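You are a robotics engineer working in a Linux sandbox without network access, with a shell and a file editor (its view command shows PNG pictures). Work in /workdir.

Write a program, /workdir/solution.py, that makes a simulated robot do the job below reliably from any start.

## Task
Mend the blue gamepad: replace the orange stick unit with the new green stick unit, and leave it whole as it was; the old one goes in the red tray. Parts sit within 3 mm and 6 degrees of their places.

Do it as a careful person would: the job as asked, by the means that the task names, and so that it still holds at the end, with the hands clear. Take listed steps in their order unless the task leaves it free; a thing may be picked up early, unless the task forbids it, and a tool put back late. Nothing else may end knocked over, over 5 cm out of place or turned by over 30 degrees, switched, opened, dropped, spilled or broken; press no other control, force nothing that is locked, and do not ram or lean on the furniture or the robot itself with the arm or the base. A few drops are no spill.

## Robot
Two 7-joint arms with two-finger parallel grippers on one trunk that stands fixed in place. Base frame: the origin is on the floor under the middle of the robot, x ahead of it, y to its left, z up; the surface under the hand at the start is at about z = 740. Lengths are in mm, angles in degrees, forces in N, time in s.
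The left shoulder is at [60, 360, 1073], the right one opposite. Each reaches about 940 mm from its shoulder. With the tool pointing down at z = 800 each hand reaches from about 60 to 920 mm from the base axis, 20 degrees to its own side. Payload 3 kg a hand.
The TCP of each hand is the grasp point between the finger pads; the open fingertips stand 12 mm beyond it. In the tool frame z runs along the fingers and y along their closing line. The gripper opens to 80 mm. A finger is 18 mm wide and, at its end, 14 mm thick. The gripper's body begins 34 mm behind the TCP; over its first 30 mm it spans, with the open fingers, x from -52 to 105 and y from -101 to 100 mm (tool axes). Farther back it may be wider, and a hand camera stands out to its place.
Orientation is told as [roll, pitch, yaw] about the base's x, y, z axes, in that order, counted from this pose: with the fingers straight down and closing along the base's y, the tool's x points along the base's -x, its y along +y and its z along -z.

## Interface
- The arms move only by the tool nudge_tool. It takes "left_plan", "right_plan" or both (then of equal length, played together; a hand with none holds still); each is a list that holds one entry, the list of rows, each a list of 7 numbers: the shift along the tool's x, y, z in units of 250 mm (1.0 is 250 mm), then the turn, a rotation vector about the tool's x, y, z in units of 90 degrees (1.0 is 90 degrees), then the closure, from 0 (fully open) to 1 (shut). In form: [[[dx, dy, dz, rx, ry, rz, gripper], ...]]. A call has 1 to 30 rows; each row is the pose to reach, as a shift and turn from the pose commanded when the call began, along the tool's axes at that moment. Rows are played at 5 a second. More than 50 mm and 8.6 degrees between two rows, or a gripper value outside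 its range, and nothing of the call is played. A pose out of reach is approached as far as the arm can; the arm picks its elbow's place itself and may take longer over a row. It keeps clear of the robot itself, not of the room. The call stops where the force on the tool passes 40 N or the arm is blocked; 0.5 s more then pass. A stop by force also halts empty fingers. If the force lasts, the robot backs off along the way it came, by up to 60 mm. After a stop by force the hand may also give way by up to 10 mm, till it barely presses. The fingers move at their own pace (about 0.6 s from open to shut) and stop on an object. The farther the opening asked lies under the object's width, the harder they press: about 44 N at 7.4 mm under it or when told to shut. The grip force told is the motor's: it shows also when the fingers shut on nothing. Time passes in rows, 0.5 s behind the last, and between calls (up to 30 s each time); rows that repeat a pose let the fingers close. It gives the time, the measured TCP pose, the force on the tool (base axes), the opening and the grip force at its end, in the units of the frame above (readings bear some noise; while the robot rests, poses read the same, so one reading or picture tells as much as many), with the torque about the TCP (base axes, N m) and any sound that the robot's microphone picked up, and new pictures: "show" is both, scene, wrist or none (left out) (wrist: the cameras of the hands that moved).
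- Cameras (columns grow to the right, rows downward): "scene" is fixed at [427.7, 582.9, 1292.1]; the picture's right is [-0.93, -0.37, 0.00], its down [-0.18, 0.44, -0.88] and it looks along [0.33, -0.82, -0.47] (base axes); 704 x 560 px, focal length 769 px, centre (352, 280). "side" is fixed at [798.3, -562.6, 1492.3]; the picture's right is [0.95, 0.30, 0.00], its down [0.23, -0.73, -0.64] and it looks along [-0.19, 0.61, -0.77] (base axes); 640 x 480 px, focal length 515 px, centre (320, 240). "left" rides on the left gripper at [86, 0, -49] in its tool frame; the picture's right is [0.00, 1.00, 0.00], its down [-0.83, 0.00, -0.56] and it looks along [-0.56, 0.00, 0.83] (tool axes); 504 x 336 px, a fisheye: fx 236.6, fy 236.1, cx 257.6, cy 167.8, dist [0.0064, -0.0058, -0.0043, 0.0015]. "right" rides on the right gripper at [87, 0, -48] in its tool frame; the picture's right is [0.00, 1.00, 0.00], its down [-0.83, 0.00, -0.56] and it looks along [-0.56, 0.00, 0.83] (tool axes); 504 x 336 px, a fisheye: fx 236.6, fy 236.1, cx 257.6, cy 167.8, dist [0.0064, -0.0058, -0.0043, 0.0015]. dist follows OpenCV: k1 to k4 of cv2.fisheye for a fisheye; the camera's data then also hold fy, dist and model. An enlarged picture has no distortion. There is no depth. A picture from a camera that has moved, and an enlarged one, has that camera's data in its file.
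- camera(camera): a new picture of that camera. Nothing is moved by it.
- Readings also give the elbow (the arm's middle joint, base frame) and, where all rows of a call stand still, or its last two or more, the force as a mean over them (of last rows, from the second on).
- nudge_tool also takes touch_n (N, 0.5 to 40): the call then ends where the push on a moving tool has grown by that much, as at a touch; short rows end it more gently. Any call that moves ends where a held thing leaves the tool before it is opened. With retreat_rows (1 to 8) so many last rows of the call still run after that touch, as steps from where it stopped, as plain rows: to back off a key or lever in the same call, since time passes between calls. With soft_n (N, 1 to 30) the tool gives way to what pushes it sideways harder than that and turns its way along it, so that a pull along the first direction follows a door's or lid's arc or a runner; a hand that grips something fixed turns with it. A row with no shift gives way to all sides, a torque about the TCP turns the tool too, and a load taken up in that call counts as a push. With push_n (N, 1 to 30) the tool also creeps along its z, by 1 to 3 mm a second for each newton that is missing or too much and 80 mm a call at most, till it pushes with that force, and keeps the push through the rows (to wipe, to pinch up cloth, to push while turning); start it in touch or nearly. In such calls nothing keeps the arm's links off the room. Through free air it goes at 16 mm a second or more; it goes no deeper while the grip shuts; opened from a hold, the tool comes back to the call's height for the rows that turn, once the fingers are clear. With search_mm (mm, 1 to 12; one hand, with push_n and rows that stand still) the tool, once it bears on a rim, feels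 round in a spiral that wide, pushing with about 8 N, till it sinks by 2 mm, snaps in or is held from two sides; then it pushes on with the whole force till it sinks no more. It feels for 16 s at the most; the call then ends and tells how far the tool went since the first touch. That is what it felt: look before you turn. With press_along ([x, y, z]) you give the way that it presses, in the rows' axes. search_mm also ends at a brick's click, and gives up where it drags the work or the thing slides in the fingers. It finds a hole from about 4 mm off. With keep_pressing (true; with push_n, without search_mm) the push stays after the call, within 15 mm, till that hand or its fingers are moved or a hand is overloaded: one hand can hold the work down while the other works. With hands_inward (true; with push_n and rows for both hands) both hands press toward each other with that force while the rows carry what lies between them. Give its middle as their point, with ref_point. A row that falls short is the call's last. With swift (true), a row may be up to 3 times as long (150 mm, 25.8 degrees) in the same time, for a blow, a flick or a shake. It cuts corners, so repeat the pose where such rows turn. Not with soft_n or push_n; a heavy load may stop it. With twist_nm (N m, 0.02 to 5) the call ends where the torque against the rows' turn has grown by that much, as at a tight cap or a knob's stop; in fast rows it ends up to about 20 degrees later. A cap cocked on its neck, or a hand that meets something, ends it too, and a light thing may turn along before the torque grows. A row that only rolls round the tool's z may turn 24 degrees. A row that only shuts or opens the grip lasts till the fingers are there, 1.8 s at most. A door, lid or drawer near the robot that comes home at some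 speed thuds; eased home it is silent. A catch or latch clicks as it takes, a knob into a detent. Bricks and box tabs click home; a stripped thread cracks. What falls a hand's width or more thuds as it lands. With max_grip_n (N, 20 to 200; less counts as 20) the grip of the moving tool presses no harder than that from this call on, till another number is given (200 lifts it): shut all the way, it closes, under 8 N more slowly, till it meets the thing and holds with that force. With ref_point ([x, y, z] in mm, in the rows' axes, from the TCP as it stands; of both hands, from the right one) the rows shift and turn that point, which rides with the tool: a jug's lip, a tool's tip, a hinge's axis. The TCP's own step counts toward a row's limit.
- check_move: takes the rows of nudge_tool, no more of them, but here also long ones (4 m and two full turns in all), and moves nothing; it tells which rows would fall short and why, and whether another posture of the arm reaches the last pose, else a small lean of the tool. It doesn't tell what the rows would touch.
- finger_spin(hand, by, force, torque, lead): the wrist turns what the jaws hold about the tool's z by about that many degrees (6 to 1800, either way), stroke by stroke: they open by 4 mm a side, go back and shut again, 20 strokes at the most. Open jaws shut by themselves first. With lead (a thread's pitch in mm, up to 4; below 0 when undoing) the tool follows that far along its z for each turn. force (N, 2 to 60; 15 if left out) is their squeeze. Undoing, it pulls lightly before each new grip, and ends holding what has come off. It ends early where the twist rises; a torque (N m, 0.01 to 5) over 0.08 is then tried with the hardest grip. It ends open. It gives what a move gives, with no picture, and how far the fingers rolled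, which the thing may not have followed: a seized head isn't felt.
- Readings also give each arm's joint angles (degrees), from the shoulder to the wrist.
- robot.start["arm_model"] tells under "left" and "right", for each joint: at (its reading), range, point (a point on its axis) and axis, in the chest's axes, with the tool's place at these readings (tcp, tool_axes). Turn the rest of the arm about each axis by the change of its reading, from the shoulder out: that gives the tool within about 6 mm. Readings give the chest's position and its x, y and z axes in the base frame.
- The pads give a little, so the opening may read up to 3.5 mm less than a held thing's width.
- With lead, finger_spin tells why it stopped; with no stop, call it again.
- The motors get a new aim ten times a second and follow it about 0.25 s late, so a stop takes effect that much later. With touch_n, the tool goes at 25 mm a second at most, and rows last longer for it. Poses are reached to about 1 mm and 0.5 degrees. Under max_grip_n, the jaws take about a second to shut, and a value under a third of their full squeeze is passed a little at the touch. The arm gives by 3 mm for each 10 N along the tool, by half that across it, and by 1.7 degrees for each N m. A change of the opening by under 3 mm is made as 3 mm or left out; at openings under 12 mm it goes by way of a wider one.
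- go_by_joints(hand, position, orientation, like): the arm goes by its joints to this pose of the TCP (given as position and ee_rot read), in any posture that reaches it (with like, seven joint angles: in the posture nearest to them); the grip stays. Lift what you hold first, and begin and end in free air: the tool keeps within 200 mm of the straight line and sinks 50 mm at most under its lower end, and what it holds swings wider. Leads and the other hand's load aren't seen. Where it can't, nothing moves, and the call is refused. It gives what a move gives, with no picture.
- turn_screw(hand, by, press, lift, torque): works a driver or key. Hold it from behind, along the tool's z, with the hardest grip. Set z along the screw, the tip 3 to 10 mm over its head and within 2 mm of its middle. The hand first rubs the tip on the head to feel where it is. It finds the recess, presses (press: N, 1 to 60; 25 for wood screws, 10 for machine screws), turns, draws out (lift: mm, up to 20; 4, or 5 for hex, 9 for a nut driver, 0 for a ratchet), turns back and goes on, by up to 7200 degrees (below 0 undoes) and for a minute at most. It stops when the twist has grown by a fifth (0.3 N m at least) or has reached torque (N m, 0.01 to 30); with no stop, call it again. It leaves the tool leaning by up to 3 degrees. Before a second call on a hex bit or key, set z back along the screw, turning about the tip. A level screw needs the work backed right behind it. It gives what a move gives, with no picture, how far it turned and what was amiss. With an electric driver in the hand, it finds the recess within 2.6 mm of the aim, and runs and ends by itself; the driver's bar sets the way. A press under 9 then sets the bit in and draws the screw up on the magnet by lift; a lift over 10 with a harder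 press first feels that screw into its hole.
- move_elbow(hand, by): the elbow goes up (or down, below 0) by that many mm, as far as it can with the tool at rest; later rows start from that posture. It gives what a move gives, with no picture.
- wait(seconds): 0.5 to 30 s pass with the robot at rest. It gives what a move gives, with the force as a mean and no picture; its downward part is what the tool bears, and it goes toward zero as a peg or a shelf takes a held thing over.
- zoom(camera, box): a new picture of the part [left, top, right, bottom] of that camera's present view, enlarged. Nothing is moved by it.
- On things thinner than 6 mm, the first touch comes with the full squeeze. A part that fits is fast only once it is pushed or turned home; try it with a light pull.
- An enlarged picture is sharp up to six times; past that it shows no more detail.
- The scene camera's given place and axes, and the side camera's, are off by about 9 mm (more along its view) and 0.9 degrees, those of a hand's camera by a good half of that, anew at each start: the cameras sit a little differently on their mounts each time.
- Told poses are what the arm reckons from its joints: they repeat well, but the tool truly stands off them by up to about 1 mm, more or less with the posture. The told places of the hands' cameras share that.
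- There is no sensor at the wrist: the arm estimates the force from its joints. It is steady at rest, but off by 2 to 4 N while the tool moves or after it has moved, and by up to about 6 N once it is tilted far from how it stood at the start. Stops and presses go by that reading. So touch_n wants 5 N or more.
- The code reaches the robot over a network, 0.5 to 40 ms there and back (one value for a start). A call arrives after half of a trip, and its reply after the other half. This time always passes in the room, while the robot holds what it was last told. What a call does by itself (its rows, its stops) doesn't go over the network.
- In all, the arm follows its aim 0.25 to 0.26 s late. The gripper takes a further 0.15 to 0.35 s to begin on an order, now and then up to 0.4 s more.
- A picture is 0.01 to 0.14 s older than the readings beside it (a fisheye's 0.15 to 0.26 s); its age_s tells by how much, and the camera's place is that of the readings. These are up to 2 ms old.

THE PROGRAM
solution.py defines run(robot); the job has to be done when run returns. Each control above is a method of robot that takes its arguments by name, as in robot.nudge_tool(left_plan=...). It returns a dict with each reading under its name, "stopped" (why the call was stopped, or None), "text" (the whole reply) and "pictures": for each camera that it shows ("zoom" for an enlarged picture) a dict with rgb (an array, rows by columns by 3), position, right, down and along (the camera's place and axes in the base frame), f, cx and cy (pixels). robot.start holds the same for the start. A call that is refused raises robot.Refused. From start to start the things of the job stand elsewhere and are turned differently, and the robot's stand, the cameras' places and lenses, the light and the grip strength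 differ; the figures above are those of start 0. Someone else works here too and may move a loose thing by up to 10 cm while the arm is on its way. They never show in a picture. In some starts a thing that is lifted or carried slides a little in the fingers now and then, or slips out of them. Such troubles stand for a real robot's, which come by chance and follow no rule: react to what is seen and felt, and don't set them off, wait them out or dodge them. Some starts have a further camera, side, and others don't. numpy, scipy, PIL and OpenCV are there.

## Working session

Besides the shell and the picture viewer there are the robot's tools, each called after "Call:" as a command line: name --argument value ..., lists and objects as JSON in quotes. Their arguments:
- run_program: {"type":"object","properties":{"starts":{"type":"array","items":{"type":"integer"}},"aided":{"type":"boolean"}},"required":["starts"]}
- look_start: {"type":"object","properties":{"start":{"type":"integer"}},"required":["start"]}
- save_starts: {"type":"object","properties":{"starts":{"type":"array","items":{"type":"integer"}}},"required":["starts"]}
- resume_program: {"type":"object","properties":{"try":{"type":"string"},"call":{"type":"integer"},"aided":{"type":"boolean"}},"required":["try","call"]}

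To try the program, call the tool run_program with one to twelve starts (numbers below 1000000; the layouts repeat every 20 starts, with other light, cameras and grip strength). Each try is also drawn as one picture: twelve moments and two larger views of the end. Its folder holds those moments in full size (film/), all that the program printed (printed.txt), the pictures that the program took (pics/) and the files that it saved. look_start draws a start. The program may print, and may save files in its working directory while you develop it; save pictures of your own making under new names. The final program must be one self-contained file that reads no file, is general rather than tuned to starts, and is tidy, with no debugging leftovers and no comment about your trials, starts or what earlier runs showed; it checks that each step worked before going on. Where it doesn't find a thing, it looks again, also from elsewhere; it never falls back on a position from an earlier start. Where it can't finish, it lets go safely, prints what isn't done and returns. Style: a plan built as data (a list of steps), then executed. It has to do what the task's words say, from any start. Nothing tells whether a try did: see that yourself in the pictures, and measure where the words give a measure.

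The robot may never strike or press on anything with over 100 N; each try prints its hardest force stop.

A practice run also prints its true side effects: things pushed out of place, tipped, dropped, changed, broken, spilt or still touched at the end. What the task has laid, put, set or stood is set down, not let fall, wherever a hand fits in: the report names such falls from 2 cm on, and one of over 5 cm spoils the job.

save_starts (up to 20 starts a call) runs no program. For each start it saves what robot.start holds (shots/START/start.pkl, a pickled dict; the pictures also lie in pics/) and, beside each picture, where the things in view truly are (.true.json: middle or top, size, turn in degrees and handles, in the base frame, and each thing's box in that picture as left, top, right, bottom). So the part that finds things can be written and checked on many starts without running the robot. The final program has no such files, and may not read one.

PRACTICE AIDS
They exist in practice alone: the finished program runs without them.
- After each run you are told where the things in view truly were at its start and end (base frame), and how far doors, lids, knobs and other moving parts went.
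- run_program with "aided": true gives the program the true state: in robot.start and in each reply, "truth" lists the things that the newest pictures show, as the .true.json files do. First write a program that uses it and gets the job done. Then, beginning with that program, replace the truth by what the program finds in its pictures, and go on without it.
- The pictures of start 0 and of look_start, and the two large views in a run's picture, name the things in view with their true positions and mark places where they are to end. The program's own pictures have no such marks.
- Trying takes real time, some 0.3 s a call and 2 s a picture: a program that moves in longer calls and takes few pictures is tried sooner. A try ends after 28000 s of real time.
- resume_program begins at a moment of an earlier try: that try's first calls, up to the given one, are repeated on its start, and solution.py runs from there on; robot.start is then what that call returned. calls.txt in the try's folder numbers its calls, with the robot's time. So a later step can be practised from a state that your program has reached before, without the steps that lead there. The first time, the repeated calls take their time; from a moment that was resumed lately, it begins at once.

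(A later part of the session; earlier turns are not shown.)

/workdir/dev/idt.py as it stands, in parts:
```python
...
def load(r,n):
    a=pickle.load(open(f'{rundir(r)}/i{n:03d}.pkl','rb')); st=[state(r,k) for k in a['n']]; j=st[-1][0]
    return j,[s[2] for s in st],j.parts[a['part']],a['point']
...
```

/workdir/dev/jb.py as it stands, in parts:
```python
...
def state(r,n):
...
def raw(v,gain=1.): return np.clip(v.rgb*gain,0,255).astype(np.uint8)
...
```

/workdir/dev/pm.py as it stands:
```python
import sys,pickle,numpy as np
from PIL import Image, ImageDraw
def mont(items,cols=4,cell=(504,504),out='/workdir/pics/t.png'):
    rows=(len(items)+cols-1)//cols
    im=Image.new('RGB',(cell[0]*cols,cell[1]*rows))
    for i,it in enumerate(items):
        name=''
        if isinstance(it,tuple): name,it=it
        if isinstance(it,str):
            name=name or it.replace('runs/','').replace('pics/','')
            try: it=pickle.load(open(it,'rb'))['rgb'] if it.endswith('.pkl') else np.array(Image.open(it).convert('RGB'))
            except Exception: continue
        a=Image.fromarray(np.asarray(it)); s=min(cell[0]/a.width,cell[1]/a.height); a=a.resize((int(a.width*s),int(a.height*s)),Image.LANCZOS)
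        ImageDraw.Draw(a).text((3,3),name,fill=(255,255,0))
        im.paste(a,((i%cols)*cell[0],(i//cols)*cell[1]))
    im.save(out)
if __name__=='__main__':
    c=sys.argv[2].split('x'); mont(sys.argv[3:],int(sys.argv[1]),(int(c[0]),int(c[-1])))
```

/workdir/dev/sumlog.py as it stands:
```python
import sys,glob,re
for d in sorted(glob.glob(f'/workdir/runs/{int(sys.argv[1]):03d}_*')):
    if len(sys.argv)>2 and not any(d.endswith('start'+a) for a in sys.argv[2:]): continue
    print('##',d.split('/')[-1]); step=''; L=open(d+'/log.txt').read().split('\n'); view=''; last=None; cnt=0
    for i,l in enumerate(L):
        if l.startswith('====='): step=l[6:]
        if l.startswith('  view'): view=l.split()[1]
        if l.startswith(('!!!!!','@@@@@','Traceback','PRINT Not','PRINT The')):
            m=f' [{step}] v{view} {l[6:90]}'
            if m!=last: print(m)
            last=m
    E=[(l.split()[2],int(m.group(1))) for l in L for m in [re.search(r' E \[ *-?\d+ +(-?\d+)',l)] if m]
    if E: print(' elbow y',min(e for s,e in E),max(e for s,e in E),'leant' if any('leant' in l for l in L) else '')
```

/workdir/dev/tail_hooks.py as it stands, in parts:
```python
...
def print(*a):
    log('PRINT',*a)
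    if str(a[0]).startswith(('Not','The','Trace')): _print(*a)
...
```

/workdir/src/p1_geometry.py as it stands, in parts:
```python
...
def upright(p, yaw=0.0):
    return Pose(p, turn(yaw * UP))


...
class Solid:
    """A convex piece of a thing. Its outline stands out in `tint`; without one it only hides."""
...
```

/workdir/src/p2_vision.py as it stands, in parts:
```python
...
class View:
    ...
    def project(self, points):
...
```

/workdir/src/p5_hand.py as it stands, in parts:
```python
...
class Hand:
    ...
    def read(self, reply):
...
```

```bash
cd /workdir && python3 dev/sumlog.py 37; cut -c1-230 runs/037_start56/log.txt | head -150
```

```text
## 037_start50
 [old unit tray] v64 The gamepad is mended.
 elbow y -397 387 
## 037_start51
 [old unit tray] v63 The gamepad is mended.
 elbow y -407 377 
## 037_start52
 [old unit tray] v61 The gamepad is mended.
 elbow y -422 391 
## 037_start53
 [old unit tray] v60 The gamepad is mended.
 elbow y -396 371 
## 037_start54
 [right thumb grip board] v16 the right hand did not get where it was sent
 [left thumb grip home] v57 the left thumb grip is not seen in its place
 [old unit tray] v72 The gamepad is mended.
 elbow y -387 368 
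## 037_start55
 [old unit tray] v64 The gamepad is mended.
 elbow y -402 372 
## 037_start56
 [new unit board] v26 the new unit lies where no hand can take it
 [new unit board] v30 the new unit lies where no hand can take it
 [new unit board] v34 the new unit lies where no hand can take it
 [new unit board] v39 the new unit lies where no hand can take it
 [new unit board] v44 the new unit lies where no hand can take it
 [new unit board] v49 the new unit lies where no hand can take it
 [new unit board] v53 the new unit lies where no hand can take it
 [new unit board] v57 the new unit lies where no hand can take it
 [new unit board] v57 Not done: stand the green unit ready; take off the right thumb grip; take off the le
 elbow y -366 374 
## 037_start57
 [old unit tray] v61 The gamepad is mended.
 elbow y -382 367 
## 037_start58
 [old unit tray] v60 The gamepad is mended.
 elbow y -399 377 
## 037_start59
 [old unit tray] v60 The gamepad is mended.
 elbow y -386 372 
#2 t4 l 9 [ 480.  430. 1000.] y0p0 err [-0.4  0.  -0.2] 0.1 F [-2  3  0] E [  53  374 1399] o 80.0 g 0.1  
#4 t6 r 7 [ 600.  -40. 1000.] y0p0 err [-0.3 -0.2  0. ] 0.2 F [ 1 -1  1] E [ 218 -287 1349] o 80.0 g 0.1  
  view 1 right lookouts<<genexpr>
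     fit 0.49/240 [642.9 -34.3 745. ] y0.2 t0.0
#7 t9 r 5 [609.4 -44.7 885. ] y0p0 err [ 0.1 -0.4 -0.2] 0.1 F [0 0 1] E [ 264 -271 1312] o 80.0 g 0.0  
  view 2 right calibrate<survey
#10 t13 r 1 [609.4 -44.8 884.9] y0p0 err [-0.  -0.4 -0. ] 0.1 F [0 0 1] E [ 264 -271 1312] o 0.0 g 25.9  
  view 3 right calibrate<survey
#13 t16 r 1 [609.4 -45.  884.9] y0p0 err [-0.  -0.2 -0. ] 0.0 F [0 0 1] E [ 264 -271 1312] o 36.0 g 0.0  
  view 4 right calibrate<survey
#16 t22 r 14 [628.5 -59.9 866.3] y90p0 err [-0.2 -0.2 -0.2] 0.2 F [0 0 1] E [ 296 -307 1292] o 36.0 g 0.1  
  view 5 right calibrate<survey
     fit 0.95/657 [629.  -49.9 746.2] y0.1 t0.0 | 0.98/82  | 0.97/709 [628.7 -49.7 746.4] y0.1 t0.0 | 0.96/80 
     fit 0.98/240 [649.7 -49.4 746.3] y0.0 t0.0
#19 t28 r 14 [619.9 -49.9 851.3] y0p0 err [ 0.1 -0.   0.4] 0.2 F [1 0 0] E [ 280 -264 1295] o 36.0 g 0.1  
  view 6 right see_gamepad<visit_gamepad
     fit 0.93/720 [628.8 -49.9 746.3] y0.1 t0.0
===== new unit board
#23 t32 r 6 [608.7   0.1 986.3] y0p0 err [-0.   0.5  0.4] 0.2 F [ 1 -1  0] E [ 238 -265 1330] o 36.0 g 0.0  
  view 7 right lookouts<search
  view 8 right candidates:new_unit<search
     ident 0.00/10 [ 655.  -103.1  762.4] y84 t3  0.6s
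  view 9 right candidates:new_unit<search
     ident 0.94/172 [687.6 159.2 760.4] y26 t0  0.8s
#30 t39 r 9 [687.6 159.2 803.2] y-45p-15 err [-2.1 -5.8 14.4] 1.3 F [ 0 -1  2] E [ 299 -138 1056] o 36.0 g 0.1  ['right hand out of reach, approached as far as the arm can: row 8 (row 8: the arm is stretched; short by 8.0 mm and 1
#31 t41 r 1 [685.5 153.4 817.6] y-44p-15 err [0.2 0.  0.1] 0.0 F [0 0 0] E [ 299 -139 1052] o 80.0 g 0.0  
  view 10 right examine:new_unit<search
#34 t46 r 14 [687.6 159.2 803.2] y45p-15 err [0.2 0.2 0.2] 0.3 F [0 0 0] E [ 329 -186 1137] o 80.0 g 0.0  
  view 11 right examine:new_unit<search
     ident 0.25/298 [689.7 183.8 764.8] y-10 t79  2.0s
#38 t53 r 11 [ 568.7    0.1 1056.3] y0p0 err [-0.6  0.7 -0.6] 0.3 F [0 1 0] E [ 182 -266 1361] o 80.0 g 0.0  
  view 12 right lookouts<search
  view 13 right candidates:new_unit<search
     ident 0.48/118 [633.  -80.9 784.6] y-6 t102  1.0s
  view 14 right candidates:new_unit<search
     ident 0.00/172 [629.2 199.7 748.4] y-168 t96  0.9s
  view 15 right candidates:new_unit<search
     ident 0.00/172 [629.5 200.1 747.5] y-168 t96  0.7s
#48 t63 r 6 [688.7 -49.9 996.3] y0p0 err [-0.5  0.3 -0.1] 0.2 F [1 0 0] E [ 260 -241 1302] o 80.0 g 0.1  
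  view 16 right lookouts<search
  view 17 right candidates:new_unit<search
     ident 0.59/138 [639.7 -81.6 788.7] y12 t107  0.9s
  view 18 right candidates:new_unit<search
     ident 0.46/166 [645.5 199.1 756.2] y11 t88  0.8s
#55 t71 r 13 [639.7 -81.6 831.6] y-80p-15 err [ 0.3 -0.8  0.2] 0.1 F [1 0 1] E [ 247 -172 1264] o 80.0 g 0.1  
  view 19 right examine:new_unit<search
#58 t76 r 15 [639.7 -81.6 831.6] y10p-15 err [ 0.1 -0.3  0.6] 0.2 F [ 0 -1  1] E [ 271 -251 1297] o 80.0 g 0.1  
  view 20 right examine:new_unit<search
     ident 0.00/99 [624.5 -73.4 781.2] y51 t67  1.8s
#62 t83 r 10 [ 638.7  150.1 1016.3] y0p0 err [-0.2  0.2 -0.3] 0.2 F [1 1 0] E [ 279 -170 1223] o 80.0 g 0.1  
  view 21 right lookouts<search
  view 22 right candidates:new_unit<search
     ident 0.29/159 [626.3 -58.  802.2] y-108 t80  1.2s
  view 23 right candidates:new_unit<search
     ident 0.65/117 [644.9 202.4 758.2] y20 t82  0.7s
  view 24 right candidates:new_unit<search
     ident 0.72/144 [643.  201.6 758.1] y20 t95  1.1s
#71 t92 r 8 [643.  201.6 801. ] y-10p-15 err [-0.4  0.  -0.3] 0.1 F [ 0 -1  1] E [ 277 -121 1123] o 80.0 g 0.0  
  view 25 right examine:new_unit<search
#74 t97 r 15 [643.  201.6 802.9] y80p-15 err [-0.2 -0.5 -0. ] 0.3 F [0 0 1] E [ 326 -181 1132] o 80.0 g 0.0  
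  view 26 right examine:new_unit<search
     ident 0.93/325 [636.5 199.9 760.8] y16 t0  1.7s
!!!!! the new unit lies where no hand can take it
PRINT Hitch: the new unit lies where no hand can take it
#79 t107 r 6 [643.  201.4 842.9] y80p-15 err [-0.1 -0.  -0.6] 0.2 F [0 1 0] E [ 323 -185 1156] o 80.0 g 0.0  
===== new unit board
#81 t111 r 13 [596.4 199.8 926.3] y0p0 err [0.3 0.2 0.6] 0.2 F [ 0  0 -1] E [ 265 -140 1200] o 80.0 g 0.0  
  view 27 right lookouts<search
  view 28 right candidates:new_unit<search
     ident 0.95/154 [636.9 199.7 761.2] y17 t1  1.1s
#86 t116 r 6 [636.9 199.7 804.1] y-10p-15 err [-0.1 -0.  -0.2] 0.2 F [0 0 1] E [ 267 -115 1134] o 80.0 g 0.1  
  view 29 right examine:new_unit<search
#89 t121 r 15 [636.9 199.7 804.1] y80p-15 err [-0.1  0.4 -0.4] 0.1 F [0 1 2] E [ 321 -176 1142] o 80.0 g 0.1  
  view 30 right examine:new_unit<search
     ident 0.92/326 [636.5 199.7 761.1] y17 t0  2.0s
!!!!! the new unit lies where no hand can take it
PRINT Hitch: the new unit lies where no hand can take it
#94 t132 r 6 [636.9 199.9 844. ] y80p-15 err [-0.5  0.2 -0.7] 0.1 F [ 0 -1 -1] E [ 317 -182 1167] o 80.0 g 0.2  
===== new unit board
#96 t136 r 13 [596.5 199.7 926.3] y0p0 err [0.2 0.3 0.3] 0.3 F [ 1 -1  0] E [ 252 -126 1196] o 80.0 g 0.1  
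  view 31 right lookouts<search
  view 32 right candidates:new_unit<search
     ident 0.90/154 [637.  199.6 760.8] y17 t1  1.0s
#101 t141 r 6 [637.  199.6 803.7] y-10p-15 err [ 0.1  0.5 -0.6] 0.3 F [-1  0  2] E [ 254 -103 1128] o 80.0 g 0.1  
  view 33 right examine:new_unit<search
#104 t146 r 15 [637.  199.6 803.7] y80p-15 err [ 0.1  0.5 -0.3] 0.2 F [-1  0  2] E [ 306 -159 1148] o 80.0 g 0.1  
  view 34 right examine:new_unit<search
     ident 0.92/326 [636.6 200.  760.8] y17 t0  2.2s
!!!!! the new unit lies where no hand can take it
PRINT Hitch: the new unit lies where no hand can take it
#109 t157 r 6 [637.  199.8 843.6] y80p-15 err [-0.2 -0.2 -0.1] 0.1 F [ 0  0 -1] E [ 302 -165 1173] o 80.0 g 0.0  
===== new unit board
#111 t161 r 13 [596.5 200.  926.3] y0p0 err [ 0.1 -0.4  0.4] 0.2 F [ 0 -1  1] E [ 258 -133 1199] o 80.0 g 0.0  
  view 35 right lookouts<search
  view 36 right candidates:new_unit<search
     ident 0.86/157 [637.4 199.7 760.5] y17 t0  1.3s
  view 37 right candidates:new_unit<search
     ident 0.87/156 [637.4 199.7 760.5] y17 t0  0.8s
#118 t169 r 6 [637.4 199.7 803.3] y-10p-15 err [-0.3  0.2  0.8] 0.3 F [-1 -1  2] E [ 258 -106 1130] o 80.0 g 0.1  
  view 38 right examine:new_unit<search
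#121 t174 r 15 [637.4 199.7 803.3] y80p-15 err [ 0.2  0.4 -0. ] 0.2 F [ 0 -1  0] E [ 313 -166 1145] o 80.0 g 0.1  
  view 39 right examine:new_unit<search
     ident 0.92/326 [636.6 199.9 761.1] y17 t0  2.3s
!!!!! the new unit lies where no hand can take it
PRINT Hitch: the new unit lies where no hand can take it
#126 t184 r 6 [637.5 199.8 843.3] y80p-15 err [ 0.  -0.   0.2] 0.1 F [-1  0  1] E [ 309 -171 1169] o 80.0 g 0.0  
===== new unit board
#128 t189 r 13 [596.5 199.8 926.3] y0p0 err [-0.  -0.5 -0.4] 0.1 F [0 0 1] E [ 263 -139 1202] o 80.0 g 0.1  
  view 40 right lookouts<search
  view 41 right candidates:new_unit<search
     ident 0.75/138 [644.  201.4 753.8] y9 t95  1.0s
  view 42 right candidates:new_unit<search
     ident 0.82/157 [637.4 199.7 760.2] y16 t1  0.9s
#135 t196 r 6 [637.4 199.7 803. ] y-10p-15 err [0.1 0.4 0.2] 0.1 F [0 0 2] E [ 263 -111 1131] o 80.0 g 0.0  
  view 43 right examine:new_unit<search
#138 t201 r 15 [637.4 199.7 803. ] y80p-15 err [ 0.1 -0.1 -0.1] 0.3 F [0 0 2] E [ 317 -172 1144] o 80.0 g 0.1  
  view 44 right examine:new_unit<search
     ident 0.92/326 [636.7 199.7 761.2] y17 t0  1.8s
!!!!! the new unit lies where no hand can take it
PRINT Hitch: the new unit lies where no hand can take it
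#143 t211 r 6 [637.4 199.7 843. ] y80p-15 err [-0.5  0.1  0.4] 0.2 F [ 0 -1  0] E [ 313 -177 1169] o 80.0 g 0.1  
===== new unit board
#145 t215 r 13 [596.7 199.6 926.3] y0p0 err [ 0.  -0.  -0.1] 0.1 F [0 0 1] E [ 267 -142 1201] o 80.0 g 0.0  
  view 45 right lookouts<search
  view 46 right candidates:new_unit<search
     ident 0.00/138 [642.7 202.4 755.9] y15 t94  1.2s
  view 47 right candidates:new_unit<search
     ident 0.94/156 [636.8 199.9 761.1] y17 t0  1.0s
#152 t223 r 6 [636.8 199.9 804. ] y-10p-15 err [ 0.1 -0.6 -0.3] 0.3 F [ 0 -1  1] E [ 270 -117 1134] o 80.0 g 0.1  
  view 48 right examine:new_unit<search
#155 t228 r 15 [636.8 199.9 804. ] y80p-15 err [ 0.1 -0.2 -0.1] 0.3 F [ 0 -1  1] E [ 322 -178 1142] o 80.0 g 0.1  
  view 49 right examine:new_unit<search
     ident 0.92/326 [636.5 199.6 761. ] y17 t0  2.2s
!!!!! the new unit lies where no hand can take it
PRINT Hitch: the new unit lies where no hand can take it
#160 t238 r 6 [636.9 199.8 844. ] y80p-15 err [ 0.  -0.5  0. ] 0.2 F [-1  0 -1] E [ 319 -184 1166] o 80.0 g 0.0  
===== new unit board
#162 t243 r 13 [596.4 199.6 926.3] y0p0 err [-0.1  0.8 -0.1] 0.3 F [ 1  0 -1] E [ 258 -133 1199] o 80.0 g 0.0  
  view 50 right lookouts<search
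  view 51 right candidates:new_unit<search
     ident 0.97/154 [637.  199.8 761.1] y17 t1  1.3s
#167 t248 r 6 [637.  199.8 804. ] y-10p-15 err [-0.1  0.1  0.1] 0.2 F [0 1 2] E [ 260 -109 1133] o 80.0 g 0.0  
  view 52 right examine:new_unit<search
#170 t253 r 15 [637.  199.8 804. ] y80p-15 err [-0.1  0.3 -0.1] 0.3 F [0 0 3] E [ 313 -166 1146] o 80.0 g 0.1  
  view 53 right examine:new_unit<search
     ident 0.92/326 [636.5 199.9 761.1] y17 t0  2.3s
!!!!! the new unit lies where no hand can take it
PRINT Hitch: the new unit lies where no hand can take it
#175 t264 r 6 [636.9 199.9 844. ] y80p-15 err [ 0.1  0.1 -0.3] 0.1 F [ 0 -1  1] E [ 309 -171 1170] o 80.0 g 0.0  
===== new unit board
```

View /workdir/runs/037_start56/film.png

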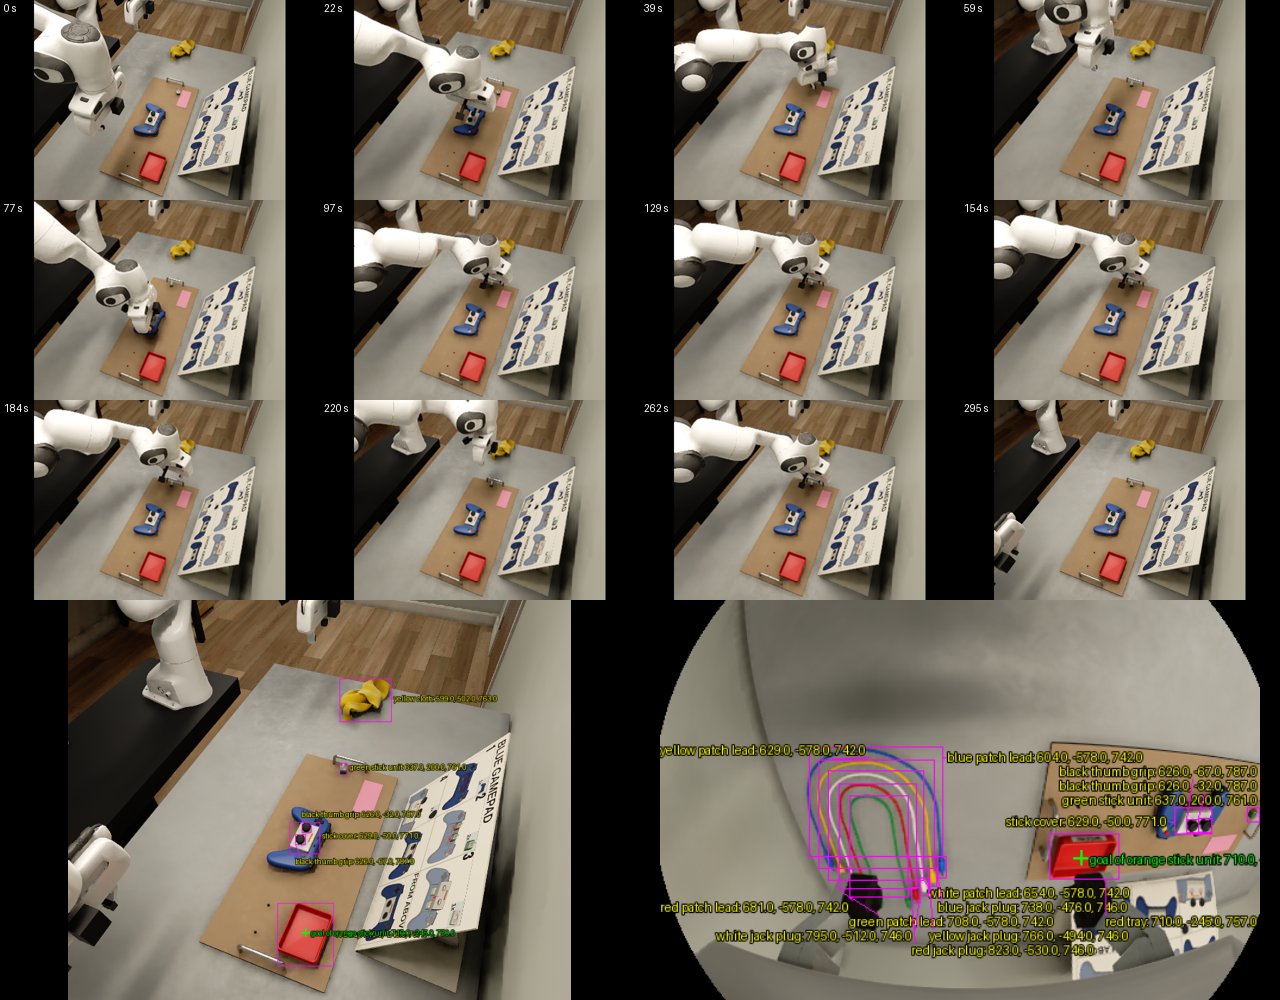

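```bash
cd /workdir && cat dev/jb.py; ls runs/037_start56 | head -20; python3 dev/jb.py 2>&1 | tail -3
```

```text
import sys; sys.path.insert(0,'/workdir/dev')
import glob,pickle,json,time,re
for _f in sorted(glob.glob('/workdir/src/p*.py')): exec(compile(open(_f).read(),_f,'exec'))
from pm import mont
_src=open('/workdir/dev/core.py').read(); exec(_src[_src.index('def draw'):])
np.set_printoptions(suppress=True,precision=2,linewidth=200)
def rundir(r):
    return glob.glob(f'/workdir/runs/{int(r):03d}_*')[0] if '_' not in str(r) else f'/workdir/runs/{r}'
class _FR:
    def __init__(s): s.start=pickle.load(open('/workdir/shots/0/start.pkl','rb'))
_fr=_FR()
def state(r,n):
    d=pickle.load(open(f'{rundir(r)}/v{n:03d}.pkl','rb')); d['rgb']=cv2.imdecode(d['jpg'],-1)
    j=Job(_fr); P=lambda x:None if x is None else Pose(*x)
    j.gamepad=P(d['gamepad']); j.level=d['level']
    if d.get('board') is not None: j.board,j.tray=Patch(d['board']),Patch(d['tray'])
    for k,p in d['parts'].items():
        q=j.parts[k]; q.pose,q.seat,q.held,q.home,q.last=P(p['pose']),P(p['seat']),P(p['held']),P(p.get('home')),p.get('last')
    h=getattr(j,d['side']); h.pose=h.aim=P(d['tool']); h.opening=d['opening']; h.camera.pose=P(d['mount']); h.camera.gains=d['gains']; h.load=j.parts.get(d['load'])
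    v=h.view(d); v.d=d; v.n=n; return j,h,v
def tags(r):
    return [(int(w[1]),w[2],' '.join(w[3:])) for w in map(str.split,open(f'{rundir(r)}/log.txt')) if w and w[0]=='view']
def shown(v,b,others=(),k=1,crop=None,gain=1.):
    o=Outline(v,b,others); o.find_edges(.6); return draw(v,[o],k,crop,gain)
def raw(v,gain=1.): return np.clip(v.rgb*gain,0,255).astype(np.uint8)
def redo(r,n,k=1):
    j,h,v=state(r,n); tag=v.d['tag']; h.look=lambda *a:v; bodies=[]
    g=globals(); f0=g['fit']
    def f(s,others=(),*a,**kw):
        o=f0(s,others,*a,**kw); bodies.append((s[0][1],others)); return o
    g['fit']=f
    try:
        name=tag.split('<')[0].split(':'); part=j.parts.get(name[1].replace('_',' ')) if len(name)>1 else None
        if name[0]=='see_gamepad': j.see_gamepad(h)
        elif name[0]=='see_load': j.see_load(h)
        elif name[0]=='see_part': j.see_part(h,part)
    except Trouble as t: print(t)
    finally: g['fit']=f0
    if not bodies: return (f'{r}/{n} {tag}',raw(v))
    b,o=max(bodies[1:] or bodies,key=lambda x:x[0].match)
    return (f'{r}/{n} {tag} {b.match:.2f}',shown(v,b,o,k))
if __name__=='__main__':
    cols=int(sys.argv[1]); size=int(sys.argv[2]); ims=[]
    for a in sys.argv[3:]:
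        if '=' in a: r=a.rstrip('=')
        elif a.startswith('r'): ims.append((f'{r}/{a}',raw(state(r,int(a[1:]))[2])))
        else: ims.append(redo(r,int(a)))
    mont(ims,cols,(size,size))
calls.txt
film
film.png
i008.pkl
i009.pkl
i010.pkl
i013.pkl
i014.pkl
i015.pkl
i017.pkl
i018.pkl
i019.pkl
i022.pkl
i023.pkl
i024.pkl
i025.pkl
i028.pkl
i029.pkl
i032.pkl
i033.pkl
    cols=int(sys.argv[1]); size=int(sys.argv[2]); ims=[]
             ~~~~~~~~^^^
IndexError: list index out of range
```

```bash
cd /workdir && python3 dev/jb.py 3 420 037_start56= r25 r26 r28 r24 r10 r11 && ls pics/t.png
```

```text
pics/t.png
```

View /workdir/pics/t.png

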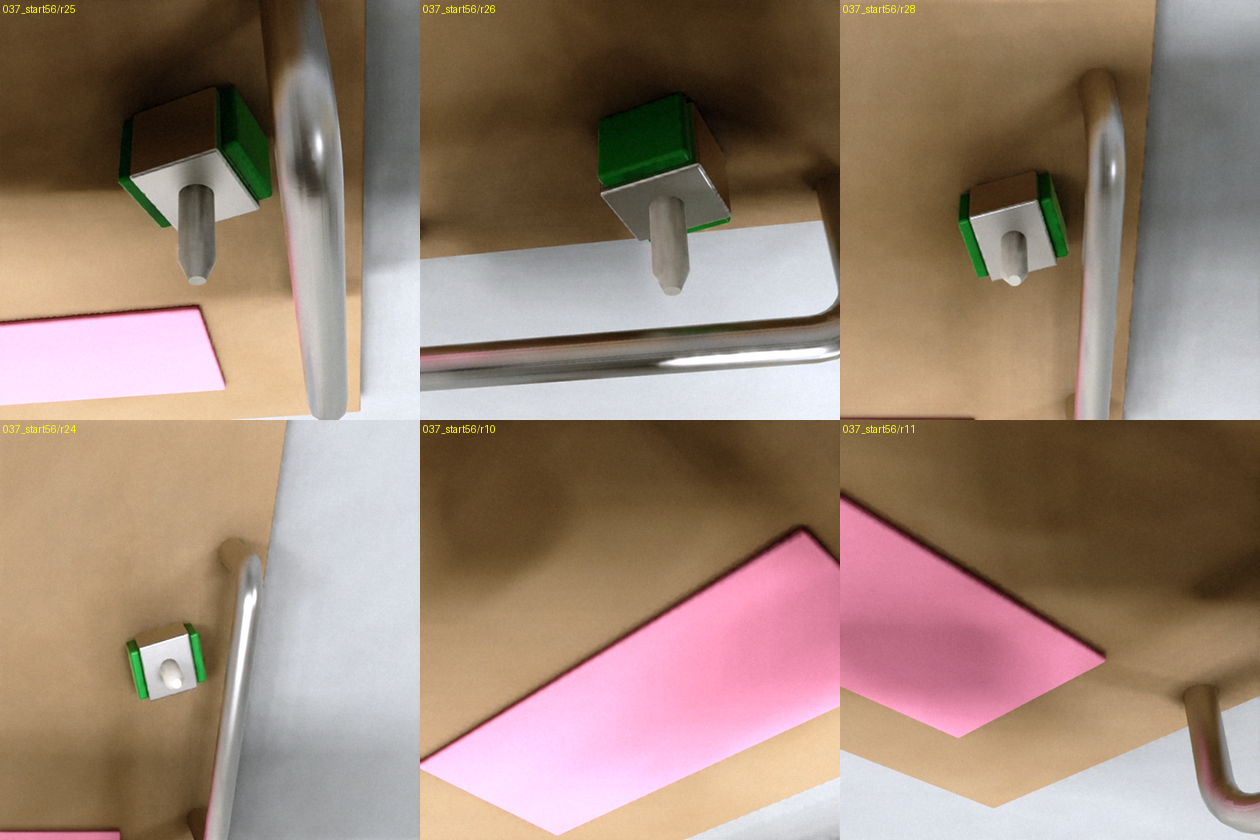

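```bash
cd /workdir && cat > dev/handle.py <<'E'
exec(open('/workdir/dev/jb.py').read().split("if __name__")[0])
def rod(a,b,r,tint='any'):
    a,b=np.array(a,float),np.array(b,float); d=(b-a)/np.linalg.norm(b-a); u=np.cross(d,[0,1,0.]); u/=np.linalg.norm(u); w=np.cross(d,u)
    t=np.linspace(0,2*np.pi,24,endpoint=False)[:,None]
    ring=r*(np.cos(t)*u+np.sin(t)*w)
    return Solid(np.r_[a+ring,b+ring],tint)
y0,z0,r,x0=map(float,sys.argv[1:5])
ims=[]
for n in (25,26,28,24,11,41):
    j,h,v=state('037_start56',n)
    pose=upright([650,-50,j.level],0)
    sol=[rod([-x0+6,y0,z0],[x0-6,y0,z0],r),rod([-x0,y0,0],[-x0,y0,z0-6],r),rod([x0,y0,0],[x0,y0,z0-6],r)]
    im=raw(v).copy()
    for s in sol:
        px=v.project(pose@s.points); hull=cv2.convexHull(px.astype(np.float32))
        cv2.polylines(im,[(hull*16).astype(np.int32)],True,(255,0,0),1,cv2.LINE_AA,4)
    ims.append((str(n),im))
    print(j.board.pose.p,j.board.pose.yaw)
mont(ims,3,(420,420))
E
python3 dev/handle.py 268 28 4 45
```

```text
[649.67 -49.42 746.26] 0.03655049204826355
[649.67 -49.42 746.26] 0.03655049204826355
[649.67 -49.42 746.26] 0.03655049204826355
[649.67 -49.42 746.26] 0.03655049204826355
[649.67 -49.42 746.26] 0.03655049204826355
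[649.67 -49.42 746.26] 0.03655049204826355
```

View /workdir/pics/t.png

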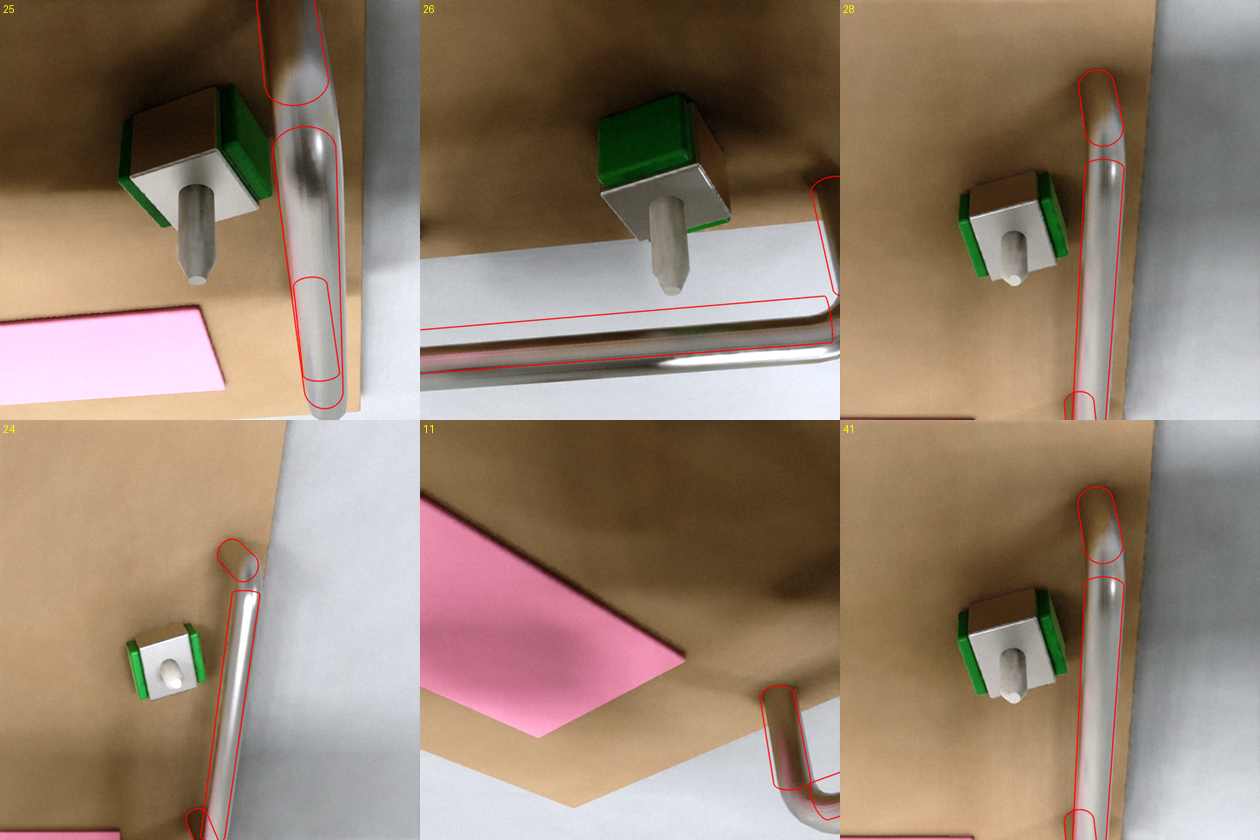

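```bash
cd /workdir && python3 dev/handle.py 268 32 4 45 >/dev/null; python3 - <<'E'
import json,glob
for f in glob.glob('/workdir/shots/0/pics/*.true.json')+glob.glob('/workdir/shots/0/*.true.json'):
    d=json.load(open(f))
    for t in (d if isinstance(d,list) else d.get('things',[])):
        if 'board' in t['name']: print(t); break
E
```

```text
{'name': 'brown work board', 'centre': [700.0, -50.0, 762.0], 'size': [560.0, 260.0, 43.0], 'yaw': -90.0, 'tilt': 0, 'foot_top_z': [740.0, 783.0], 'box': [214, 173, 445, 477]}
{'name': 'brown work board', 'centre': [700.0, -50.0, 762.0], 'size': [560.0, 260.0, 43.0], 'yaw': -90.0, 'tilt': 0, 'foot_top_z': [740.0, 783.0], 'box': [97, 283, 504, 560]}
{'name': 'brown work board', 'centre': [700.0, -50.0, 762.0], 'size': [560.0, 260.0, 43.0], 'yaw': -90.0, 'tilt': 0, 'foot_top_z': [740.0, 783.0], 'box': [209, 33, 502, 182]}
{'name': 'brown work board', 'centre': [700.0, -50.0, 762.0], 'size': [560.0, 260.0, 43.0], 'yaw': -90.0, 'tilt': 0, 'foot_top_z': [740.0, 783.0], 'box': [39, 116, 293, 229]}
```

View /workdir/pics/t.png

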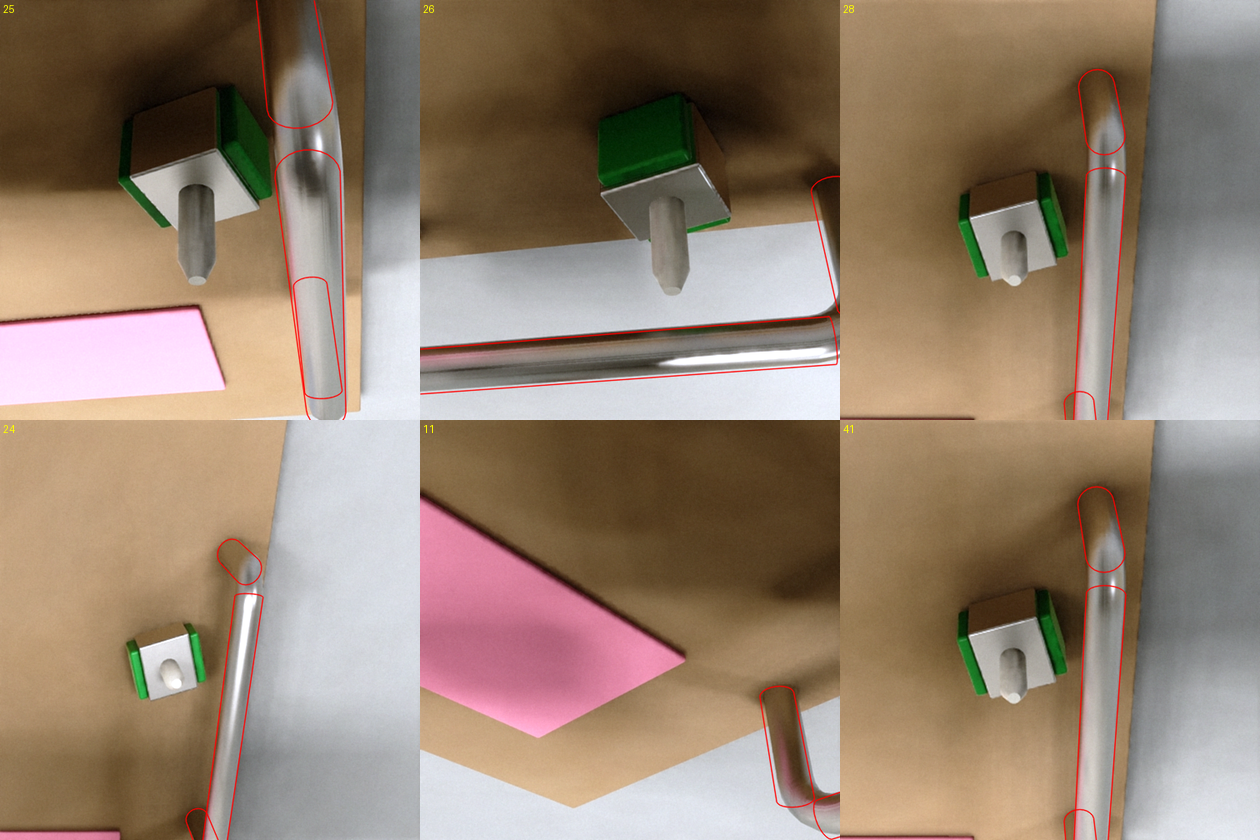

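```bash
cd /workdir && grep -n '!!!!!' runs/037_start54/log.txt; grep -B12 -A22 '!!!!! the right hand' runs/037_start54/log.txt | cut -c1-260; echo ......; grep -B28 -A26 '!!!!! the left thumb' runs/037_start54/log.txt | cut -c1-220
```

```text
64:!!!!! the right hand did not get where it was sent
272:!!!!! the left thumb grip is not seen in its place
#61 t80 r 1 [626.6  31.7 819.4] y90p-0 err [-0.1 -0.2 -0.5] 0.1 F [ 0  0 -1] E [ 327 -264 1235] o 35.6 g 0.0  
  view 15 right see_gamepad<line_up
     fit 0.93/646 [629.2  50.  747.2] y-0.1 t0.0
#65 t82 r 1 [626.1  32.3 815. ] y90p0 err [-0.   0.4 -0.1] 0.2 F [0 0 1] E [ 328 -263 1232] o 35.6 g 0.1  
#66 t84 r 4 [626.1  32.3 795.5] y90p0 err [-0.2  0.3  0. ] 0.2 F [0 0 1] E [ 333 -260 1222] o 35.6 g 0.1 touch_n=8 
#67 t86 r 1 [626.1  32.4 795.5] y90p-0 err [-0.1  0.2  0.2] 0.2 F [0 0 1] E [ 333 -260 1222] o 20.2 g 12.6 max_grip_n=45 
#68 t88 r 4 [626.1  32.3 807.5] y90p0 err [-0.1 -0.1 -0.1] 0.2 F [ 0  0 -1] E [ 330 -262 1229] o 20.2 g 12.0  
#69 t89 r 3 [626.1  32.3 831.5] y90p0 err [ 0.3 -0.7 -0.5] 0.4 F [ 0  1 -1] E [ 323 -264 1241] o 20.2 g 12.6  
  view 16 right see_load:right_thumb_grip<take
     fit 0.80/60 [626.3  31.  830.8] y-0.1 t0.1 held [ 0.6 -0.   0.1][-0. -0. 90.]  0.1s
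     fit 0.37/62 [626.3  31.3 827.1] y-0.1 t1.2 held [0.3 0.  3.8][-1. -1. 90.]  0.1s
#74 t93 r 12 [ 564.  -164.7  775.1] y90p0 err [ 8.9 29.2  9.1] 0.4 F [1 1 1] E [ 300 -335 1293] o 18.4 g 0.1  ['stopped in row 10 (right hand): the held thing left the tool; the commanded pose is now the measured one']
!!!!! the right hand did not get where it was sent
PRINT Hitch: the right hand did not get where it was sent
#77 t97 r 6 [ 572.9 -135.5  824.2] y90p0 err [0.  0.1 0.1] 0.1 F [ 0  0 -1] E [ 278 -340 1315] o 18.4 g 0.0  
===== right thumb grip board
#79 t101 r 14 [ 532.8 -135.5  926.5] y0p0 err [ 0.6 -0.1 -0.2] 0.3 F [-1  0 -1] E [ 176 -311 1374] o 18.4 g 0.0  
  view 17 right lookouts<search
  view 18 right candidates:right_thumb_grip<search
     ident 1.00/93 [581.2 -99.1 760.9] y21 t119  0.6s
#84 t107 r 9 [581.2 -99.1 800. ] y-45p-15 err [-0.1 -0.5  0.1] 0.2 F [-1  0 -1] E [ 252 -227 1301] o 18.4 g 0.1  
#85 t109 r 1 [581.2 -99.2 800. ] y-45p-15 err [ 0.  -0.4  0.1] 0.2 F [-1  0 -1] E [ 252 -227 1301] o 79.9 g 0.0  
  view 19 right examine:right_thumb_grip<search
#88 t114 r 15 [581.2 -99.1 800. ] y45p-15 err [-0.4  0.6 -0.1] 0.2 F [ 1  2 -1] E [ 298 -334 1295] o 79.9 g 0.0  
  view 20 right examine:right_thumb_grip<search
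     ident 0.97/174 [584.4 -98.3 754.7] y5 t0  1.6s
#92 t119 r 9 [584.4 -98.3 787.5] y90p0 err [-0.3 -1.  -0. ] 0.1 F [1 1 1] E [ 319 -351 1271] o 79.9 g 0.1  
#93 t121 r 1 [584.3 -98.7 787.5] y90p0 err [-0.2 -0.6  0.1] 0.1 F [1 1 1] E [ 319 -351 1272] o 36.4 g 0.0  
  view 21 right see_part:right_thumb_grip<line_up
     fit 0.99/86 [584.2 -98.9 763.1] y4.7 t0.0   0.0s
#97 t123 r 1 [584.2 -98.9 782.6] y90p0 err [0.8 0.2 0.1] 0.1 F [1 1 1] E [ 322 -350 1268] o 36.4 g 0.0  
#98 t125 r 4 [584.2 -98.9 763.1] y90p0 err [-0.3 -0.2 -0.5] 0.1 F [-1  2  1] E [ 331 -350 1255] o 36.4 g 0.2 touch_n=8 
#99 t126 r 1 [584.1 -98.9 762.9] y90p0 err [-0.1 -0.2 -0.1] 0.1 F [-1  2  1] E [ 331 -350 1255] o 18.0 g 4.0 max_grip_n=45 ['stopped in row 4 (right hand): the held thing left the tool; the commanded pose is now the measured one']
#100 t128 r 5 [584.2 -98.9 775.1] y90p0 err [ 0.2 -0.4  0. ] 0.1 F [ 0  2 -1] E [ 326 -352 1263] o 18.0 g 4.3  
  view 22 right see_load:right_thumb_grip<take
......
  view 52 right see_part:cover<seat
     fit 1.00/268 [629.   49.4 786.1] y-0.2 t0.0   0.1s
===== left thumb grip home
#279 t324 r 6 [634.5 -76.6 787.6] y90p0 err [ 0.9  0.1 -0.5] 0.2 F [ 0  1 -1] E [ 309 -262 1261] o 60.1 g 0.1  
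#280 t326 r 1 [634.8 -76.6 787.4] y90p0 err [ 0.7  0.2 -0.5] 0.1 F [ 0  1 -1] E [ 309 -262 1261] o 36.0 g 0.0  
  view 53 right see_part:left_thumb_grip<line_up
     fit 0.99/86 [634.6 -76.3 763.1] y-0.4 t0.0   0.1s
#284 t328 r 1 [634.6 -76.3 782.6] y90p0 err [-0.1 -0.5  0.3] 0.2 F [0 1 0] E [ 310 -262 1259] o 36.0 g 0.1  
#285 t330 r 4 [634.6 -76.3 763.1] y90p0 err [ 0.3  0.2 -0.7] 0.2 F [-1  1 -1] E [ 317 -258 1246] o 36.0 g 0.1 touch_n=8 
#286 t331 r 1 [634.7 -76.3 762.9] y90p0 err [-0.1  0.3 -0.1] 0.1 F [ 0  1 -1] E [ 317 -258 1247] o 18.0 g 5.1 max_grip_n=45 ['stopped in row 2 (right hand): the held thing left the tool; the commanded pose is now the mea
#287 t333 r 5 [634.6 -76.3 775.1] y90p0 err [-0.4  0.  -0.4] 0.2 F [ 0  0 -1] E [ 313 -261 1254] o 18.0 g 4.7  
  view 54 right see_load:left_thumb_grip<take
     fit 0.76/55 [634.2 -75.7 775. ] y-0.4 t1.4 held [-0.6  0.  -0.4][ 1.  1. 90.]  0.1s
     fit 0.17/58 [634.2 -76.6 769.3] y-0.4 t0.3 held [ 0.3 -0.   5.3][-0. -0. 90.]  0.1s
#292 t337 r 11 [626.5  94.3 841.3] y90p-1 err [-0.1 -0.3  0.1] 0.2 F [1 1 1] E [ 300 -201 1228] o 18.0 g 4.5  
  view 55 right see_gamepad<put
     fit 0.97/616 [628.8  48.6 746.6] y-0.1 t0.0
#296 t340 r 4 [625.9  65.7 810.5] y90p-1 err [0.5 0.5 0.5] 0.3 F [0 1 0] E [ 305 -210 1227] o 18.0 g 4.6  
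  view 56 right see_load:left_thumb_grip<put
     fit 0.74/54 [626.4  66.9 811.3] y-0.5 t0.3 held [-0.6  0.  -0.3][ 1.  1. 90.]  0.1s
     fit 0.67/51 [626.4  66.9 810.9] y-0.5 t2.3 held [-0.6  0.   0.1][-1. -1. 90.]  0.1s
#300 t342 r 1 [625.9  65.7 807.6] y90p-2 err [-0.5 -0.   0.5] 0.4 F [0 1 1] E [ 306 -210 1226] o 18.0 g 4.5  
#301 t344 r 4 [625.9  65.7 793.1] y90p-2 err [0.3 0.8 2.7] 0.4 F [0 1 5] E [ 309 -207 1219] o 18.0 g 4.5 touch_n=7 
#302 t346 r 1 [626.   66.  795.2] y90p-2 err [0.2 0.4 0.7] 0.3 F [1 1 0] E [ 309 -207 1219] o 36.0 g 0.2  
#303 t347 r 2 [626.   66.1 819.4] y90p-2 err [-0.1 -0.3 -2.4] 0.2 F [1 0 0] E [ 304 -211 1231] o 36.0 g 0.1  
  view 57 right see_part:left_thumb_grip<release
     fit 0.57/68 [626.2  67.6 794.9] y-0.3 t0.0   0.1s
#306 t350 r 1 [626.   66.  817.6] y90p-2 err [-0.1 -0.3 -0.8] 0.4 F [2 0 0] E [ 305 -212 1231] o 18.0 g 0.0  
!!!!! the left thumb grip is not seen in its place
PRINT Hitch: the left thumb grip is not seen in its place
#309 t354 r 6 [626.   65.9 857.3] y90p-2 err [-0.1 -0.2 -0.4] 0.3 F [1 1 0] E [ 295 -219 1251] o 18.0 g 0.0  
===== left thumb grip home
#310 t355 r 1 [625.8  66.3 829.9] y90p0 err [-0.4 -0.2 -0.3] 0.3 F [0 1 1] E [ 300 -210 1236] o 18.0 g 0.1  
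#311 t357 r 1 [625.7  66.3 829.8] y90p0 err [-0.  -0.3 -0. ] 0.2 F [0 1 1] E [ 300 -210 1236] o 36.0 g 0.0  
  view 58 right see_part:left_thumb_grip<see_from_above
     fit 0.80/66 [626.3  67.2 795. ] y-0.1 t0.0   0.1s
#315 t359 r 1 [626.3  67.2 819.5] y90p0 err [-0.4  0.3  0. ] 0.3 F [0 1 0] E [ 303 -208 1229] o 36.0 g 0.1  
  view 59 right see_gamepad<line_up
     fit 0.93/639 [628.7  49.  747.1] y-0.1 t0.0
#319 t361 r 1 [625.7  66.7 814.9] y90p0 err [ 0.2 -0.6  0.1] 0.2 F [0 2 0] E [ 304 -208 1228] o 36.0 g 0.0  
#320 t363 r 4 [625.7  66.7 795.4] y90p0 err [-0.3 -0.7 -0.5] 0.2 F [0 1 1] E [ 309 -205 1216] o 36.0 g 0.0 touch_n=8 
#321 t365 r 1 [625.6  66.5 795.2] y90p-0 err [-0.1 -0.5 -0.2] 0.2 F [0 1 1] E [ 309 -205 1216] o 20.5 g 11.5 max_grip_n=45 
#322 t367 r 5 [625.7  66.7 807.4] y90p0 err [ 0.2  0.2 -0.4] 0.2 F [2 1 0] E [ 307 -207 1222] o 20.5 g 11.6  
#323 t368 r 3 [625.7  66.7 831.4] y90p0 err [ 0.2  0.6 -0.1] 0.2 F [ 0  1 -1] E [ 301 -211 1235] o 20.5 g 11.6  
  view 60 right see_load:left_thumb_grip<take
     fit 1.00/59 [626.   66.8 831.7] y-0.1 t4.2 held [ 0.5 -0.1 -0.5][-3. -3. 90.]  0.1s
     fit 0.95/59 [626.   67.9 831.3] y-0.1 t3.0 held [-0.6 -0.1 -0.1][-2. -2. 90.]  0.1s
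#328 t371 r 4 [625.7  95.  838.8] y90p4 err [-0.1  0.2 -0. ] 0.2 F [0 0 0] E [ 299 -190 1217] o 20.5 g 11.8  
  view 61 right see_gamepad<put
     fit 0.98/693 [628.8  49.  746.9] y-0.1 t0.0
#332 t374 r 4 [625.8  67.1 810.6] y90p4 err [ 0.5 -0.1  0.1] 0.2 F [0 0 1] E [ 304 -199 1219] o 20.5 g 11.8  
  view 62 right see_load:left_thumb_grip<put
     fit 0.95/59 [626.4  66.3 811.4] y-0.2 t0.7 held [ 0.8 -0.1 -0.6][-4. -4. 90.]  0.1s
     fit 0.92/60 [626.4  66.6 811.2] y-0.2 t0.4 held [ 0.5 -0.1 -0.5][-3. -3. 90.]  0.1s
#336 t376 r 1 [625.8  67.4 807.4] y90p5 err [ 0.4 -0.2  0.2] 0.3 F [1 0 0] E [ 304 -196 1216] o 20.5 g 11.9  
```

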